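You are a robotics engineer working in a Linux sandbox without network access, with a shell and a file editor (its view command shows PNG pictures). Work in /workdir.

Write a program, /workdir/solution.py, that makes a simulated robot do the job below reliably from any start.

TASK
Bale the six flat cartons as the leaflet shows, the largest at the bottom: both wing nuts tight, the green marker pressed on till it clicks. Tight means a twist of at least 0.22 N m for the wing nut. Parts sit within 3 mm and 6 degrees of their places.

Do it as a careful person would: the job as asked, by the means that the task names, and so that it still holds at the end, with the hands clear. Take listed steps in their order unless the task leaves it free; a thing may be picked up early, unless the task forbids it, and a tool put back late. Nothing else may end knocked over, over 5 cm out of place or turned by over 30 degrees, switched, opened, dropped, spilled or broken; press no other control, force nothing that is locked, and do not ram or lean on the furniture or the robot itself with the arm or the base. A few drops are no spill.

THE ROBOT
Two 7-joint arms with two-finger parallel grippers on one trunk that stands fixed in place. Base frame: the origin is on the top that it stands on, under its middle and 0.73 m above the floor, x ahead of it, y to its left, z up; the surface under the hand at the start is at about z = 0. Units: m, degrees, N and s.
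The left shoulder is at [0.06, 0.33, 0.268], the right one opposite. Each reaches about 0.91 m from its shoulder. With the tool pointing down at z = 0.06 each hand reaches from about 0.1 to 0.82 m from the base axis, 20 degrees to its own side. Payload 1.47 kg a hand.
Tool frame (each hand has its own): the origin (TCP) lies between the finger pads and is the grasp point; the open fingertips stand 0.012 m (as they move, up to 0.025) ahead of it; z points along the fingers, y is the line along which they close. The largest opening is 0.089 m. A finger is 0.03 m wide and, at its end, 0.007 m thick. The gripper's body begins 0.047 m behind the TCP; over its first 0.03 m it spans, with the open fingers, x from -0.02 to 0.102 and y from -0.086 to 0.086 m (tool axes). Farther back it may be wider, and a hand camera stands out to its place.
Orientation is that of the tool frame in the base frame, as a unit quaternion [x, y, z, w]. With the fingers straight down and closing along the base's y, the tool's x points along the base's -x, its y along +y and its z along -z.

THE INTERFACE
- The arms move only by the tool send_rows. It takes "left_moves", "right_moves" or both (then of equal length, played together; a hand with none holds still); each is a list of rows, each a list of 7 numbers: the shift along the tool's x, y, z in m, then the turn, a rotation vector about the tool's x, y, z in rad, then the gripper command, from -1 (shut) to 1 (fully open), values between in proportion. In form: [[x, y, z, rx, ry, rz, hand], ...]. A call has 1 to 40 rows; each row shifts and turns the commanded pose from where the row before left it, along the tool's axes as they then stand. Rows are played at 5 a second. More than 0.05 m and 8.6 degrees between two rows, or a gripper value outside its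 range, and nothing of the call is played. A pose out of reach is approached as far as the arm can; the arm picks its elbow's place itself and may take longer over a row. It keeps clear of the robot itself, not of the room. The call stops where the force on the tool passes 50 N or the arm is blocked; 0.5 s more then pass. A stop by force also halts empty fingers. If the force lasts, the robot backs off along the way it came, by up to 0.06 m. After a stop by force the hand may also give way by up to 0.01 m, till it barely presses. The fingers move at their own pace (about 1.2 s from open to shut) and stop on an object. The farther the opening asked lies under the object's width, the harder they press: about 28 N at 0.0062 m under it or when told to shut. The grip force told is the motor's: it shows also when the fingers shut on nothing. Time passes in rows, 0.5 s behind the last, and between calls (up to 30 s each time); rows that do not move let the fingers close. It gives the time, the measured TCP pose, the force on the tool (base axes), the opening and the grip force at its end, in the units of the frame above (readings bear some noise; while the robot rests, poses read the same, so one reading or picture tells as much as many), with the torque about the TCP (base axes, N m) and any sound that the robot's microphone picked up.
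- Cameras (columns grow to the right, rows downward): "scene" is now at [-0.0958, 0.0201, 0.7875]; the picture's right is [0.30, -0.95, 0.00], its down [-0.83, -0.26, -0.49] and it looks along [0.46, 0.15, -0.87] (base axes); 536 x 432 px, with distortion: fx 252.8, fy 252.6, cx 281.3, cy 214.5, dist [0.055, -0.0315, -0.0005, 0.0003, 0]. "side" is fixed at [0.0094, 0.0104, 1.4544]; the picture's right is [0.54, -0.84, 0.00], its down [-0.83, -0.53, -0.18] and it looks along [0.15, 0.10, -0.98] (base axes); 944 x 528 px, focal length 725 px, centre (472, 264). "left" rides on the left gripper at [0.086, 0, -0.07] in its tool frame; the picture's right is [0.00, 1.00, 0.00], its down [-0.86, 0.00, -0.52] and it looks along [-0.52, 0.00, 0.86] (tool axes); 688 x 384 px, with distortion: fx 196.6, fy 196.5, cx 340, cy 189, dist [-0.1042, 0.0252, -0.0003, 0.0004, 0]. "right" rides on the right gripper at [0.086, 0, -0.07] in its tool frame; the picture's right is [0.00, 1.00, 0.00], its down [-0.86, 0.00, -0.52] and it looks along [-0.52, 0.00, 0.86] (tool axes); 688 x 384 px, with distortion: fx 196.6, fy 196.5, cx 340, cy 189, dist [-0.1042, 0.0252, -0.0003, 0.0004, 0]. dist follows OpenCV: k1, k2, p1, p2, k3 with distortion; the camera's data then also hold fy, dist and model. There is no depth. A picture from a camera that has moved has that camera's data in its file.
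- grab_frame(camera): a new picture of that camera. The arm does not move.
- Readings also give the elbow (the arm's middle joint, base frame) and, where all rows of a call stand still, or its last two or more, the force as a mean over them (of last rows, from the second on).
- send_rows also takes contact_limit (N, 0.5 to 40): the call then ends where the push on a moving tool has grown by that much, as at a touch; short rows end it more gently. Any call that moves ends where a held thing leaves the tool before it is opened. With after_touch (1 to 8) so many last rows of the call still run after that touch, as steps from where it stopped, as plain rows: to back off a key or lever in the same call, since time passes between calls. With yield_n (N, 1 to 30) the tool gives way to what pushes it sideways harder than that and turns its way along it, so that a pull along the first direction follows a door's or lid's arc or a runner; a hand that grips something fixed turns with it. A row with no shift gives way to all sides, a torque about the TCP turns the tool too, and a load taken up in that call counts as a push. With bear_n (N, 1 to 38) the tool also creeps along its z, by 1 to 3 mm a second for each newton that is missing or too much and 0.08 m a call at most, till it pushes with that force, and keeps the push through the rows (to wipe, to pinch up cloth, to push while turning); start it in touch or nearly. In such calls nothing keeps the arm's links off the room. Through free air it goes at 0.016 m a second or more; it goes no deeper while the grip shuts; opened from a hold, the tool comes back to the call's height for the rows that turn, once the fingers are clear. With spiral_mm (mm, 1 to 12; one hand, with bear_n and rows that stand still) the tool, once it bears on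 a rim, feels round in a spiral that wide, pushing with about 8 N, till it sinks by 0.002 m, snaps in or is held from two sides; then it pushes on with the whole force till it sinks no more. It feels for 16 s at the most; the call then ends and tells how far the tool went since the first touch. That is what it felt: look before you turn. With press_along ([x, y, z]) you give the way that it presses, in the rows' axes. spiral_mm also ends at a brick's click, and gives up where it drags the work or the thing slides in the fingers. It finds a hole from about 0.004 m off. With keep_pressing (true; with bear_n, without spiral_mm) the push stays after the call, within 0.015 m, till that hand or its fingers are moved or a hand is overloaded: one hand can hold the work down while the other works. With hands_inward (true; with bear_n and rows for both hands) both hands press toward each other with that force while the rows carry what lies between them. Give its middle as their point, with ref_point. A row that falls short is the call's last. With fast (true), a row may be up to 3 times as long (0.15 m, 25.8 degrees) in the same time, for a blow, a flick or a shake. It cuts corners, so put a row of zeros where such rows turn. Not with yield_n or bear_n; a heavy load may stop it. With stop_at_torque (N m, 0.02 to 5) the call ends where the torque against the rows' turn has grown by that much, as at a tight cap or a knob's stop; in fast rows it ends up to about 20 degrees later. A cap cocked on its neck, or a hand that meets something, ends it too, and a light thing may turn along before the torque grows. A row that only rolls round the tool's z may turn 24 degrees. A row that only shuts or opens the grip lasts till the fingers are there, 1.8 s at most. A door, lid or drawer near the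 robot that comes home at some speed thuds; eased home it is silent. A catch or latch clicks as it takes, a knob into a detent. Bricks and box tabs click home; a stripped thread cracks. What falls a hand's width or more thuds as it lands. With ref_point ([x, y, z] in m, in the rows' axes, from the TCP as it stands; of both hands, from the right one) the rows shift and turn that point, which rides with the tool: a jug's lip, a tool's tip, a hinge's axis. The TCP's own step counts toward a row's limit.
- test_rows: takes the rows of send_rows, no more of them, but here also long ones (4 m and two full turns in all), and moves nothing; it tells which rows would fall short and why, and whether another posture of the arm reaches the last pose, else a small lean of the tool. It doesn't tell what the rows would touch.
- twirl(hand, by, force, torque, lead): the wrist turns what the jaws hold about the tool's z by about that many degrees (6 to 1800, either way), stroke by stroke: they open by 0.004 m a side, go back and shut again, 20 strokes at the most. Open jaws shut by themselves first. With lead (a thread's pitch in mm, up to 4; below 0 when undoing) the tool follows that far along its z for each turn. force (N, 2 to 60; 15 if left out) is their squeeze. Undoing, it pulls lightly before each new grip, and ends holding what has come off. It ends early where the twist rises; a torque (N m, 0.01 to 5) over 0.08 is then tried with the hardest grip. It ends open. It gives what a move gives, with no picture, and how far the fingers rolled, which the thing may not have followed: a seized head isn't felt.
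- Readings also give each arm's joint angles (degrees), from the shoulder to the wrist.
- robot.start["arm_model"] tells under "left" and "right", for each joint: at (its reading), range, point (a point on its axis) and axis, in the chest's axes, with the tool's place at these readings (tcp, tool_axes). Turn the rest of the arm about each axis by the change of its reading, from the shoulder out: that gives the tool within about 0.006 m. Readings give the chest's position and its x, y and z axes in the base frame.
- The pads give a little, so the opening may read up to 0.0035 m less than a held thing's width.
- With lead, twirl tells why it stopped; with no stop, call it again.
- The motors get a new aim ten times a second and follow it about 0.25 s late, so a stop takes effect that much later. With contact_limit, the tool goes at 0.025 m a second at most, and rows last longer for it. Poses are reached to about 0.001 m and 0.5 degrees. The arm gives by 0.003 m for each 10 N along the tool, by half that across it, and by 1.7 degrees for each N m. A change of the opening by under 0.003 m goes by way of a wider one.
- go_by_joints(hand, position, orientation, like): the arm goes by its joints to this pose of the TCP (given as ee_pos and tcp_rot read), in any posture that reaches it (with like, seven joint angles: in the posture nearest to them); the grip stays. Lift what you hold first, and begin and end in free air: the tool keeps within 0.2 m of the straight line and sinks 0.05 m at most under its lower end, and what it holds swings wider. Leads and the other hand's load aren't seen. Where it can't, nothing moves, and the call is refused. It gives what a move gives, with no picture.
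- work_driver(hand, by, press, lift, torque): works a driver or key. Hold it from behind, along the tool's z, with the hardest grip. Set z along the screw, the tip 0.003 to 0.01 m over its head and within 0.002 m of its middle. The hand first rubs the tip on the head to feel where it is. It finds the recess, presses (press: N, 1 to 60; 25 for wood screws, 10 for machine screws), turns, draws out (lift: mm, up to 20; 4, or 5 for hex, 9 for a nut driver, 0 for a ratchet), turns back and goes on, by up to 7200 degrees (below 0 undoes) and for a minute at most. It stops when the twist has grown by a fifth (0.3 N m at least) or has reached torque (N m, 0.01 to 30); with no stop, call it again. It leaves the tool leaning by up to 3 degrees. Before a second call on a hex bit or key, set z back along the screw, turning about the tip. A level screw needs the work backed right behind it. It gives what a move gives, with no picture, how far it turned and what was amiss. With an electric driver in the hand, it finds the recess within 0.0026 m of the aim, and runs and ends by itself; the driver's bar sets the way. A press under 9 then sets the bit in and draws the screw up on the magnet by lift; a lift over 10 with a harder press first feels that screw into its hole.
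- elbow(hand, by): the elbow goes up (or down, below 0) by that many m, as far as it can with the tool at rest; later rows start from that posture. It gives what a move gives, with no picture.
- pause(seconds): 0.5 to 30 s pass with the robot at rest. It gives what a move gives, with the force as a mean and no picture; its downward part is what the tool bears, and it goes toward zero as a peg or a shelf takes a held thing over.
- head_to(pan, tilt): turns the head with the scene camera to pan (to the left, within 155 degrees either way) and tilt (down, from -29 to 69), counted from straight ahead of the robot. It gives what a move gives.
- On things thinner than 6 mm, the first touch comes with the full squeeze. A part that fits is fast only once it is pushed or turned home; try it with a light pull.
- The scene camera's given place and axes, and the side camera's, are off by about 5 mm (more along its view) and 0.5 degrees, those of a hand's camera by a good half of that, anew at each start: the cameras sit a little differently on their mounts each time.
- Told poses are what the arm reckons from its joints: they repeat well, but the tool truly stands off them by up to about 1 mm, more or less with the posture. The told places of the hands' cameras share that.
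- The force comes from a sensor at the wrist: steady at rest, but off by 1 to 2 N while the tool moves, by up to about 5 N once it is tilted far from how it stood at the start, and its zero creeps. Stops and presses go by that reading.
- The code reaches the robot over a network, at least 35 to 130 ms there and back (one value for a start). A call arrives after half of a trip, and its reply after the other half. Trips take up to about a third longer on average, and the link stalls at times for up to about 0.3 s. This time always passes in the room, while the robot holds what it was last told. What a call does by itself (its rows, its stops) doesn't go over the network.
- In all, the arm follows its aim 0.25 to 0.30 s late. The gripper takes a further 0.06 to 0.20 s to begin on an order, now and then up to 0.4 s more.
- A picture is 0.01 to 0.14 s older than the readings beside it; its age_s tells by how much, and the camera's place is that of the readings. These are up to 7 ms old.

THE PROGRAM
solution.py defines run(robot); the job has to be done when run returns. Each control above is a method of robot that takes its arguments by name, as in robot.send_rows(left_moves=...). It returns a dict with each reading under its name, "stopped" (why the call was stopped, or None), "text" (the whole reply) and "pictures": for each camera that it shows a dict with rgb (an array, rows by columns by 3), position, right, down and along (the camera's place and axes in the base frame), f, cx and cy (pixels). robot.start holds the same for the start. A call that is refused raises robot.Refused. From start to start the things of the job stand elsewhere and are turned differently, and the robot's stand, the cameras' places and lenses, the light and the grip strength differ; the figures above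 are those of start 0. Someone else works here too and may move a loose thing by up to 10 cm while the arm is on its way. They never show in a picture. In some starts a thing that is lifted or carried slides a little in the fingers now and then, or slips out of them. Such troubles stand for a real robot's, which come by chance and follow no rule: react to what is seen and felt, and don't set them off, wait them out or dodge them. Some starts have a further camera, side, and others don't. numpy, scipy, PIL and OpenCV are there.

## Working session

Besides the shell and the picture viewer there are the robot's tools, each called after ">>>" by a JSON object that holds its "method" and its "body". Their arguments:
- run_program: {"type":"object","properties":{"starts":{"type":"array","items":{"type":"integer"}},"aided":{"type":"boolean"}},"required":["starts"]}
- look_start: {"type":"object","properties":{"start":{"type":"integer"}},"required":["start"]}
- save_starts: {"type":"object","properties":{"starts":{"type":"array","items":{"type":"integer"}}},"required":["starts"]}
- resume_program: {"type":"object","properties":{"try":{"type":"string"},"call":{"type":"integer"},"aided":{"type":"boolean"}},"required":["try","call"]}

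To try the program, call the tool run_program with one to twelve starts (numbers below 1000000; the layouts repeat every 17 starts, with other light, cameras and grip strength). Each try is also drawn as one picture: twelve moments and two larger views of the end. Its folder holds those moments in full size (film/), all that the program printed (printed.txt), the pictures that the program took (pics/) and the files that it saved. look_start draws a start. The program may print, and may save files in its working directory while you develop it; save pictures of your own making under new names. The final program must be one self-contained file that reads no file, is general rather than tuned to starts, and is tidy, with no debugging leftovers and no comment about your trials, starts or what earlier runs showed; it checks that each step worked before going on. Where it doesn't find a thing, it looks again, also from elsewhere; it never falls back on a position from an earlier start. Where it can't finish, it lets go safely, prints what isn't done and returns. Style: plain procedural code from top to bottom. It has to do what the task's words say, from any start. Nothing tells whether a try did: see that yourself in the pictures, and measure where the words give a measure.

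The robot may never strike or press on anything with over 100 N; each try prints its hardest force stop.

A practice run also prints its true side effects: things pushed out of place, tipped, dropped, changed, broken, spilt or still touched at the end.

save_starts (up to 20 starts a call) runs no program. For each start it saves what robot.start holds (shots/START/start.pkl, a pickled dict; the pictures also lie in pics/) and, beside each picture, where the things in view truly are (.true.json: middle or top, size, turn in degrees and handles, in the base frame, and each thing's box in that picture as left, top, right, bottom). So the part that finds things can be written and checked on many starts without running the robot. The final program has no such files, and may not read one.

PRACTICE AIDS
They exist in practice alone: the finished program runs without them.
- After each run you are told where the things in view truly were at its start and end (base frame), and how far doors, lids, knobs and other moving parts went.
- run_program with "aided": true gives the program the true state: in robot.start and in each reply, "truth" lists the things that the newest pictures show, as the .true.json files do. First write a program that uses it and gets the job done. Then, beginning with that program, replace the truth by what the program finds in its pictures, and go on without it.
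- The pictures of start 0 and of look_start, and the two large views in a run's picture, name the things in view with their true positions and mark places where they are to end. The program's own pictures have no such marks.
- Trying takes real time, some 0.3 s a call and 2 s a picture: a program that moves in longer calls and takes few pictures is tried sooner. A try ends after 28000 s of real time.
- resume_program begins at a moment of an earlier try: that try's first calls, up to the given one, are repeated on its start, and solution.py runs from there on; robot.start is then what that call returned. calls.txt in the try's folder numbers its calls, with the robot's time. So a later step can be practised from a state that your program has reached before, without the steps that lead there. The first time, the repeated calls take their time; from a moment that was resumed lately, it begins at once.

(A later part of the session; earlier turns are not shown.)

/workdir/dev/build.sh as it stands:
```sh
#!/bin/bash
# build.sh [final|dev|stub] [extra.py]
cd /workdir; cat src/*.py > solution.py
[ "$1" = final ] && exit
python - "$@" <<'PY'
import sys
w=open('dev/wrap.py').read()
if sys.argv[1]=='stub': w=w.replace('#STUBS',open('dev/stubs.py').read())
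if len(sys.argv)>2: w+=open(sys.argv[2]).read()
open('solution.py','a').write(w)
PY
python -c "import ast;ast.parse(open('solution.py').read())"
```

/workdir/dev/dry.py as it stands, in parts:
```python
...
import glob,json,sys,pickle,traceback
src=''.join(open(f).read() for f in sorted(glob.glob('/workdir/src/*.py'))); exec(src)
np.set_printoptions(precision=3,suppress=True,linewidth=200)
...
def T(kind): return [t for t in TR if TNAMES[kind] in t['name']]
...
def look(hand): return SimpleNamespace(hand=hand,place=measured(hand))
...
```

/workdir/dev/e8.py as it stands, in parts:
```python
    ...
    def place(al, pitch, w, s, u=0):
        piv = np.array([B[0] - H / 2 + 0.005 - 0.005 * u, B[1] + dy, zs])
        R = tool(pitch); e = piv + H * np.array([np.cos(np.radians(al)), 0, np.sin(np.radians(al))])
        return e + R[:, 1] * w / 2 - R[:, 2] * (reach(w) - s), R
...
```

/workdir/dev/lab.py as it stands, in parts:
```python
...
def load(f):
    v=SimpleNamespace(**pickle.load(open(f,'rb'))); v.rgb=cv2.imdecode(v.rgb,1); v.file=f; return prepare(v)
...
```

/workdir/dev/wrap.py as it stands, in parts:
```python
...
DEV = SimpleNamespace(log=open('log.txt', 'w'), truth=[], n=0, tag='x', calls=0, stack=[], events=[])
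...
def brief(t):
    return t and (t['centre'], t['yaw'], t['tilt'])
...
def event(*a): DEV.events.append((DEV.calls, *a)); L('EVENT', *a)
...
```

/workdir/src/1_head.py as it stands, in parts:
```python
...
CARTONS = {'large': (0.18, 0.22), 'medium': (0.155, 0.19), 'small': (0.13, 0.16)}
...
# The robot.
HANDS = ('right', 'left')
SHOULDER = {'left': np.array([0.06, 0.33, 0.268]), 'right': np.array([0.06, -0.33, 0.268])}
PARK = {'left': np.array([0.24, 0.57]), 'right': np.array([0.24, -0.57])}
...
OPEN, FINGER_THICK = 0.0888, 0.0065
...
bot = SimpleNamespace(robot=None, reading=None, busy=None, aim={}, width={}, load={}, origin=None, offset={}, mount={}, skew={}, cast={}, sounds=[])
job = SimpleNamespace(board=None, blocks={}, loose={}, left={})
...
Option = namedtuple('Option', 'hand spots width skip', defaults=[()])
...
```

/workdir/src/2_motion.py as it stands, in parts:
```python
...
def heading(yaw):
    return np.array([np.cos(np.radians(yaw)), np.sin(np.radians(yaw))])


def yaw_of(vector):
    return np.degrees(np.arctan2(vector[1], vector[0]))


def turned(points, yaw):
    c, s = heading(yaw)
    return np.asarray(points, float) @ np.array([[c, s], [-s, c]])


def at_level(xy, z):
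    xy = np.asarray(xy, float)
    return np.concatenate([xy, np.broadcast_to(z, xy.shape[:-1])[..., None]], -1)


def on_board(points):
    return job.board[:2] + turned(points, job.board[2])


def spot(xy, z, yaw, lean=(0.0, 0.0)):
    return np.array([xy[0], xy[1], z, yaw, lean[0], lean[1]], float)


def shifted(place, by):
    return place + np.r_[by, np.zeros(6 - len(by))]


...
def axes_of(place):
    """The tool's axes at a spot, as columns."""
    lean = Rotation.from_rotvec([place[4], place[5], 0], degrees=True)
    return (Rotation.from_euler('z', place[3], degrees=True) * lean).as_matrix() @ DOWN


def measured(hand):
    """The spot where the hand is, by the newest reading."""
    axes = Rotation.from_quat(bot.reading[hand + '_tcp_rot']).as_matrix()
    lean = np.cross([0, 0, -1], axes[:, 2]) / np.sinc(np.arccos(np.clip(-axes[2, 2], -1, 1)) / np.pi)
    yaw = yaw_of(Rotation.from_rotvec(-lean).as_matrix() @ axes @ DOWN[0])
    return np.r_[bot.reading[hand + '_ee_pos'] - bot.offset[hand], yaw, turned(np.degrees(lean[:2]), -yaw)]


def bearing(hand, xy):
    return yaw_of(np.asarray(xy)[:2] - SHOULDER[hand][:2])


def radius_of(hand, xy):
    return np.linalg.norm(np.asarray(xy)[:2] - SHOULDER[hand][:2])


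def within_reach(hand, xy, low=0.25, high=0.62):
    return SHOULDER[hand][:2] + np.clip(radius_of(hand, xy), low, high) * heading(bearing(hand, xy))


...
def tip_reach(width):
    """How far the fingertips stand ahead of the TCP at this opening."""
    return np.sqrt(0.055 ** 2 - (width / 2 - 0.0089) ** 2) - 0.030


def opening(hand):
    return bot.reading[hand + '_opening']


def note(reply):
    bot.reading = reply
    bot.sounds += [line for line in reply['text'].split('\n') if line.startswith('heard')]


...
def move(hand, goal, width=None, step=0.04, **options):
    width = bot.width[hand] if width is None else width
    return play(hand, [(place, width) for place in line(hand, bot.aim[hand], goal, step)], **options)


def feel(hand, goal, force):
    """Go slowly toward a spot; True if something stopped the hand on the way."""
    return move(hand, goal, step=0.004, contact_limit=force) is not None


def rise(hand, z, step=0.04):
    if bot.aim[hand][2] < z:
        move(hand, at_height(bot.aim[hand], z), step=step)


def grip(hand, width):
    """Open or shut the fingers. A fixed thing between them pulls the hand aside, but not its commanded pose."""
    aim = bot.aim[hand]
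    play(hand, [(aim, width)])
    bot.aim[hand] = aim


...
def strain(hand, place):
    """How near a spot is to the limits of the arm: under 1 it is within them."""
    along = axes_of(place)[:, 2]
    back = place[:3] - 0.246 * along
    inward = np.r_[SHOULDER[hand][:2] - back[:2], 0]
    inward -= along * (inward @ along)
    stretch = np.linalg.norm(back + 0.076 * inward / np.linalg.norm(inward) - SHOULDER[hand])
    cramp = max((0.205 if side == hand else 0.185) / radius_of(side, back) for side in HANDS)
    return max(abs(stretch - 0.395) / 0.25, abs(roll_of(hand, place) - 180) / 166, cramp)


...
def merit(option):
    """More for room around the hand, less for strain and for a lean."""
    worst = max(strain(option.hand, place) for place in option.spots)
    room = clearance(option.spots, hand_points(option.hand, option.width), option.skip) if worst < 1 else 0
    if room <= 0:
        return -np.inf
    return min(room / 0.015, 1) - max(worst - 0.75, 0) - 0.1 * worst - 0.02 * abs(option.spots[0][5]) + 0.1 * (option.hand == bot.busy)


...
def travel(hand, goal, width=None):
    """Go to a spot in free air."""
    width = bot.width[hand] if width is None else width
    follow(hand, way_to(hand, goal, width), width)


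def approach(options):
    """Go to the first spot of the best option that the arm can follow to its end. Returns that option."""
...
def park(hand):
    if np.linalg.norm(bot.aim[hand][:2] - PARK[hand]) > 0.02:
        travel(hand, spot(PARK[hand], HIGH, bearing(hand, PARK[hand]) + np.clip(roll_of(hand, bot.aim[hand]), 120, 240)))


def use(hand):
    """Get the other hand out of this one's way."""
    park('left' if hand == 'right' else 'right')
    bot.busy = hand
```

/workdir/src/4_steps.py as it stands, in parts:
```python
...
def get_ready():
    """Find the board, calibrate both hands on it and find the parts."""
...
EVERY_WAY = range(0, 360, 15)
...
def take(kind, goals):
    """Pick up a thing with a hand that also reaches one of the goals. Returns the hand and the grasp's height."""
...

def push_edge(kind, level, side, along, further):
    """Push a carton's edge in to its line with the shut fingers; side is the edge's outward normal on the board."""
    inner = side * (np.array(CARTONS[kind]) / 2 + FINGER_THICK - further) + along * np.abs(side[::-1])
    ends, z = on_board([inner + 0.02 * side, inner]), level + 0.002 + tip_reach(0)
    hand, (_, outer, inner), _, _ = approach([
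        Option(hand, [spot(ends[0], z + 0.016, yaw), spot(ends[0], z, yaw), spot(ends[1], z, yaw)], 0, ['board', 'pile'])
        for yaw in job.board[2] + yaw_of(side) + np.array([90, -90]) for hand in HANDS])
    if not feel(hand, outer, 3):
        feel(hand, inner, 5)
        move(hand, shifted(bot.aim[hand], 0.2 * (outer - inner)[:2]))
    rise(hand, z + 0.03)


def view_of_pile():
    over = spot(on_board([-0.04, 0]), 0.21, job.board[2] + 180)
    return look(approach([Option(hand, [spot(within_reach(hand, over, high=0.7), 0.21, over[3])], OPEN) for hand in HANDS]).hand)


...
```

View /workdir/pics/m.png

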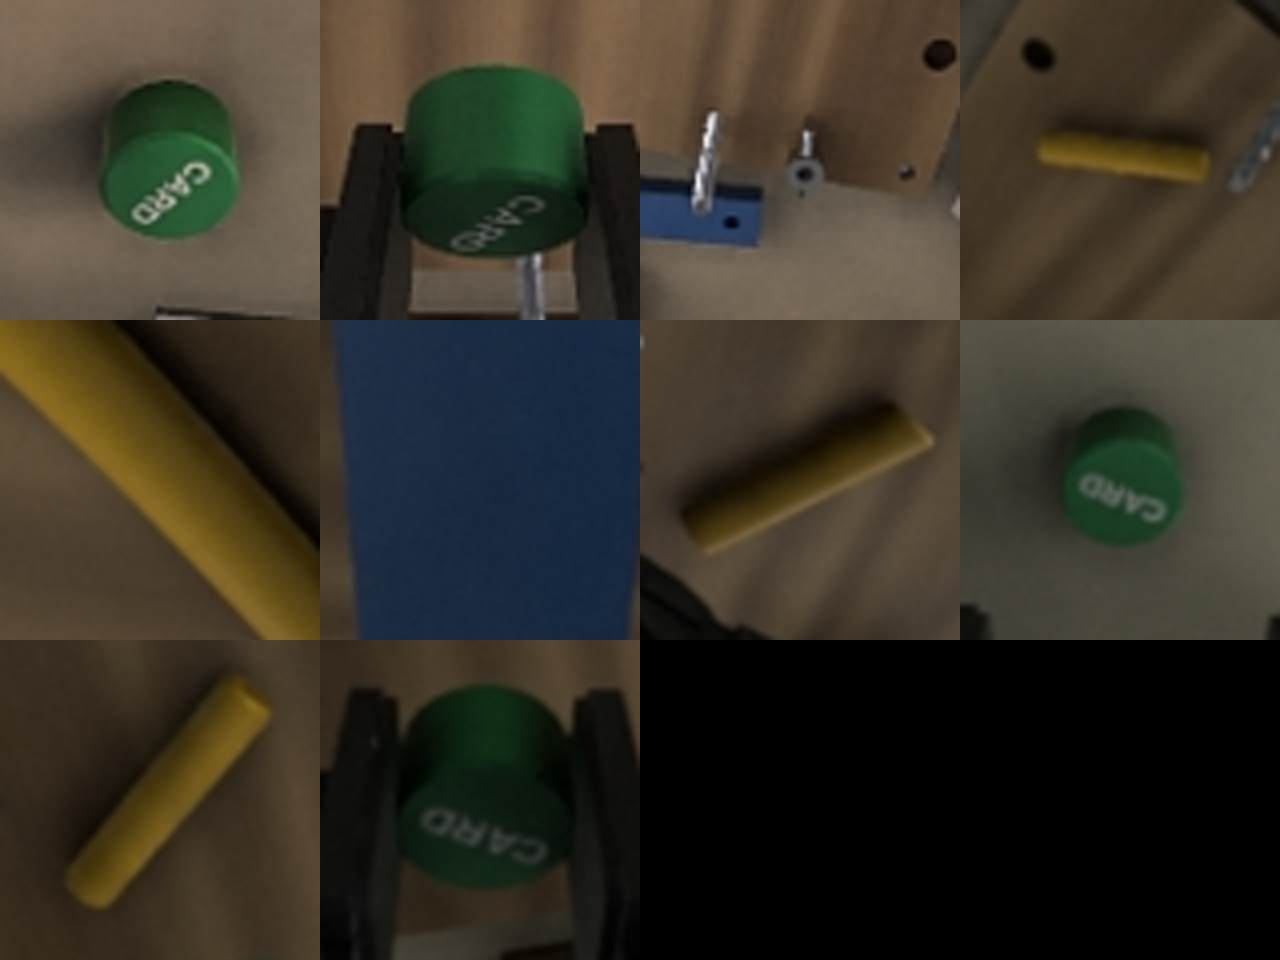

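```bash
cd /workdir && cat > dev/x5.py <<'EOF'
def around(tag, p, level=0.0):
    DEV.stack.append(tag); vs = []
    for wrist in (70, 180, 290):
        o = approach([Option(h, [spot(p[:2] + 0.01 * heading(bearing(h, p) + wrist), z, bearing(h, p) + wrist)], OPEN) for h in (bot.busy,) for z in (0.125, 0.15)])
        vs.append(look(o.hand))
    DEV.stack.pop(); return vs
def bale():
    get_ready()
    rng = np.random.default_rng(int(abs(job.loose['marker'][0][0]) * 1e5))
    for n, kind in enumerate(('nut', 'nut', 'marker', 'post', 'post')):
        try:
            hand, h = take(kind, [spot(job.board, 0.15, y) for y in EVERY_WAY])
            rise(hand, h + 0.06, step=0.02)
            xy = job.board[:2] + [(-0.05, -0.05), (0.05, 0.05), (0.05, -0.05), (-0.06, 0.06), (0.0, -0.17)][n]
            lean = (rng.uniform(-45, 45), rng.uniform(0, 45)) if kind != 'marker' else (0, 60)
            o = approach([Option(hand, [spot(xy, 0.17 if kind != 'marker' else 0.11, y, lean)], opening(hand)) for y in EVERY_WAY])
            bot.load.clear(); grip(hand, 0.06); note(bot.robot.pause(seconds=1.5))
        except Trouble as e:
            bot.load.clear(); event(kind, str(e)); hand = bot.busy; xy = measured(hand)[:2]
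        rise(hand, 0.22); travel(hand, spot(within_reach(hand, xy), 0.33, bearing(hand, xy) + 180), OPEN); DEV.stack.append('high_' + kind); v = look(hand); DEV.stack.pop()
        known = [p for p in job.loose[kind]] + DEV.seen
        ts = [t for t in T(kind) if all(np.linalg.norm(np.array(t['centre'][:2]) - p[:2]) > 0.006 for p in known)]
        event(kind, [(brief(t), t['foot_top_z']) for t in ts])
        if ts:
            DEV.seen.append(np.array(ts[0]['centre']))
            try: around('stray_' + kind, np.array(ts[0]['centre']))
            except Trouble as e: event(str(e))
DEV.seen = []
EOF
python - <<'EOF'
def sub(f,a,b):
    s=open(f).read(); assert s.count(a)==1,(f,a,s.count(a)); open(f,'w').write(s.replace(a,b))
H,M,V,S=['/workdir/src/'+n for n in ('1_head.py','2_motion.py','3_vision.py','4_steps.py')]
sub(M,"    cramp = max((0.205 if side == hand else 0.185) / radius_of(side, back) for side in HANDS)\n",
      "    cramp = max(0.195 / radius_of(hand, back), 0.18 / radius_of(OTHER[hand], (back + place[:3]) / 2))\n")
sub(M,"park('left' if hand == 'right' else 'right')","park(OTHER[hand])")
sub(H,"HANDS = ('right', 'left')\n","HANDS, OTHER = ('right', 'left'), {'right': 'left', 'left': 'right'}\n")
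s=open(S).read(); a=s.index("def push_edge"); b=s.index("def view_of_pile")
s=s[:a]+'''def pushing_spot(xy, level, yaw, lean, outward):
    """Where the shut fingers, just over a level, touch the edge of a carton that lies on it."""
    _, across, along = axes_of(spot(xy, 0, yaw, lean)).T
    outward = np.r_[outward, 0]
    corner = at_level(xy, level + 0.002 + 0.015 * heading(abs(lean[1]))[1]) + 0.005 * max(along @ outward, 0) * outward
    tcp = corner - tip_reach(0) * along + FINGER_THICK * np.sign(across @ outward) * across
    return spot(tcp, tcp[2], yaw, lean)


def push_edge(kind, level, side, along, further):
    """Push a carton's edge in to its line with the shut fingers; side is the edge's outward normal on the board."""
    edge = on_board(side * (np.array(CARTONS[kind]) / 2 - further) + along * np.abs(side[::-1]))
    outward = turned(side, job.board[2])
    spots = [pushing_spot(edge, level, yaw_of(outward) + turn, lean, outward)
             for turn in (90, -90) for lean in ((0, 0), (20, 0), (-20, 0), (0, 20), (0, -20))]
    hand, (_, outer, inner), _, _ = approach([
        Option(hand, [shifted(inner, [*0.02 * outward, 0.016]), shifted(inner, 0.02 * outward), inner], 0, ['board', 'pile'])
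        for inner in spots for hand in HANDS])
    if not feel(hand, outer, 3):
        feel(hand, inner, 5)
        move(hand, shifted(bot.aim[hand], 0.004 * outward))
    rise(hand, outer[2] + 0.03)


'''+s[b:]
open(S,'w').write(s)
sub(M,"0.02 * abs(option.spots[0][5])","0.02 * np.hypot(*option.spots[0][4:])")
EOF
python dev/dry.py 3 6 12 15 2>&1 | cut -c1-170; bash dev/build.sh dev dev/x5.py
```

```text
3 ok [2617]
     set_post/take right [  0.219  -0.111   0.063 225.      0.    -20.   ] room 0.0065 strain 0.55
     set_post/fit right [  0.163   0.21    0.105 135.      0.    -20.   ] room 0.0130 strain 0.90
     square_carton/push_edge right [ 0.22   0.26   0.047  0.    20.     0.   ] room 0.0057 strain 0.97
     square_carton/push_edge right [ 0.22   0.26   0.054  0.    20.     0.   ] room 0.0057 strain 0.97
     square_carton/push_edge right [ 0.22   0.245  0.061  0.    20.     0.   ] room 0.0152 strain 0.93
     square_carton/push_edge left [  0.22    0.245   0.068 180.    -20.      0.   ] room 0.0188 strain 0.97
     lay_carton/take left [  0.265   0.356   0.137 180.      0.      0.   ] room 0.0619 strain 0.94
6 ok [2542]
     set_post/take right [  0.269   0.039   0.063 225.      0.    -20.   ] room 0.0065 strain 0.51
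     set_post/fit right [  0.213   0.36    0.105 150.      0.    -20.   ] room 0.0130 strain 0.95
     set_post/take right [  0.269  -0.009   0.063 195.      0.    -20.   ] room 0.0128 strain 0.44
     set_post/fit right [  0.213   0.24    0.105 135.      0.    -20.   ] room 0.0130 strain 0.82
     square_carton/push_edge left [0.27  0.416 0.046 0.    0.    0.   ] room 0.0110 strain 0.97
     square_carton/push_edge left [0.27  0.416 0.053 0.    0.    0.   ] room 0.0110 strain 0.96
     square_carton/push_edge left [0.27  0.402 0.06  0.    0.    0.   ] room 0.0131 strain 0.98
     square_carton/push_edge left [0.27  0.402 0.067 0.    0.    0.   ] room 0.0178 strain 0.97
     square_carton/push_edge left [  0.27    0.387   0.074 180.      0.      0.   ] room 0.0210 strain 0.98
     square_carton/push_edge left [  0.27    0.387   0.081 180.      0.      0.   ] room 0.0260 strain 0.97
12 ok [2593]
     set_post/take right [  0.269  -0.061   0.063 225.      0.    -20.   ] room 0.0065 strain 0.46
     set_post/fit right [  0.213   0.26    0.105 150.      0.    -20.   ] room 0.0130 strain 0.86
     square_carton/push_edge right [  0.22    0.2     0.046 270.      0.      0.   ] room 0.0103 strain 0.94
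     square_carton/push_edge right [  0.22    0.2     0.053 270.      0.      0.   ] room 0.0172 strain 0.94
     start_nut/fit right [  0.315   0.32    0.153 328.58    0.      0.   ] room 0.0135 strain 0.96
15 ok [2556]
     set_post/take right [  0.269   0.039   0.063 225.      0.    -20.   ] room 0.0065 strain 0.51
     set_post/fit right [  0.213   0.36    0.105 150.      0.    -20.   ] room 0.0130 strain 0.95
     set_post/take right [  0.269  -0.009   0.063 195.      0.    -20.   ] room 0.0128 strain 0.44
     set_post/fit right [  0.213   0.24    0.105 135.      0.    -20.   ] room 0.0130 strain 0.82
     square_carton/push_edge left [0.27  0.416 0.046 0.    0.    0.   ] room 0.0110 strain 0.97
     square_carton/push_edge left [0.27  0.416 0.053 0.    0.    0.   ] room 0.0110 strain 0.96
     square_carton/push_edge left [0.27  0.402 0.06  0.    0.    0.   ] room 0.0131 strain 0.98
     square_carton/push_edge left [0.27  0.402 0.067 0.    0.    0.   ] room 0.0178 strain 0.97
     square_carton/push_edge left [  0.27    0.387   0.074 180.      0.      0.   ] room 0.0210 strain 0.98
     square_carton/push_edge left [  0.27    0.387   0.081 180.      0.      0.   ] room 0.0260 strain 0.97
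     start_nut/take left [ 0.482  0.063  0.028 73.     0.     0.   ] room 0.0030 strain 0.45
```

```bash
cd /workdir && wc -l src/*.py dev/*.py && cat dev/x5.py
```

```text
    75 src/1_head.py
   326 src/2_motion.py
   268 src/3_vision.py
   456 src/4_steps.py
     5 dev/a1.py
    35 dev/a2.py
     9 dev/a3.py
    20 dev/a4.py
    67 dev/dry.py
    13 dev/e1.py
    20 dev/e10.py
    20 dev/e11.py
    26 dev/e12.py
    25 dev/e13.py
    39 dev/e14.py
    18 dev/e15.py
    23 dev/e16.py
    10 dev/e17.py
    25 dev/e18.py
    21 dev/e2.py
    36 dev/e3.py
    20 dev/e4.py
    50 dev/e5.py
    57 dev/e6.py
    42 dev/e7.py
    57 dev/e8.py
    21 dev/e9.py
    36 dev/geo.py
    34 dev/kin.py
    42 dev/lab.py
    48 dev/lib0.py
    61 dev/lib1.py
    18 dev/mont.py
    18 dev/quick.py
    36 dev/stubs.py
     9 dev/summ.py
    19 dev/t1.py
    18 dev/t10.py
    19 dev/t2.py
    15 dev/t3.py
    12 dev/t4.py
    20 dev/t5.py
    10 dev/t6.py
    16 dev/t7.py
    13 dev/t8.py
    17 dev/t9.py
     5 dev/v1.py
    10 dev/v2.py
     7 dev/v3.py
     4 dev/v4.py
    12 dev/v5.py
     6 dev/v6.py
    14 dev/v7.py
   100 dev/wrap.py
    19 dev/x1.py
    23 dev/x2.py
    11 dev/x3.py
    34 dev/x4.py
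    28 dev/x5.py
  2518 total
def around(tag, p, level=0.0):
    DEV.stack.append(tag); vs = []
    for wrist in (70, 180, 290):
        o = approach([Option(h, [spot(p[:2] + 0.01 * heading(bearing(h, p) + wrist), z, bearing(h, p) + wrist)], OPEN) for h in (bot.busy,) for z in (0.125, 0.15)])
        vs.append(look(o.hand))
    DEV.stack.pop(); return vs
def bale():
    get_ready()
    rng = np.random.default_rng(int(abs(job.loose['marker'][0][0]) * 1e5))
    for n, kind in enumerate(('nut', 'nut', 'marker', 'post', 'post')):
        try:
            hand, h = take(kind, [spot(job.board, 0.15, y) for y in EVERY_WAY])
            rise(hand, h + 0.06, step=0.02)
            xy = job.board[:2] + [(-0.05, -0.05), (0.05, 0.05), (0.05, -0.05), (-0.06, 0.06), (0.0, -0.17)][n]
            lean = (rng.uniform(-45, 45), rng.uniform(0, 45)) if kind != 'marker' else (0, 60)
            o = approach([Option(hand, [spot(xy, 0.17 if kind != 'marker' else 0.11, y, lean)], opening(hand)) for y in EVERY_WAY])
            bot.load.clear(); grip(hand, 0.06); note(bot.robot.pause(seconds=1.5))
        except Trouble as e:
            bot.load.clear(); event(kind, str(e)); hand = bot.busy; xy = measured(hand)[:2]
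        rise(hand, 0.22); travel(hand, spot(within_reach(hand, xy), 0.33, bearing(hand, xy) + 180), OPEN); DEV.stack.append('high_' + kind); v = look(hand); DEV.stack.pop()
        known = [p for p in job.loose[kind]] + DEV.seen
        ts = [t for t in T(kind) if all(np.linalg.norm(np.array(t['centre'][:2]) - p[:2]) > 0.006 for p in known)]
        event(kind, [(brief(t), t['foot_top_z']) for t in ts])
        if ts:
            DEV.seen.append(np.array(ts[0]['centre']))
            try: around('stray_' + kind, np.array(ts[0]['centre']))
            except Trouble as e: event(str(e))
DEV.seen = []
```

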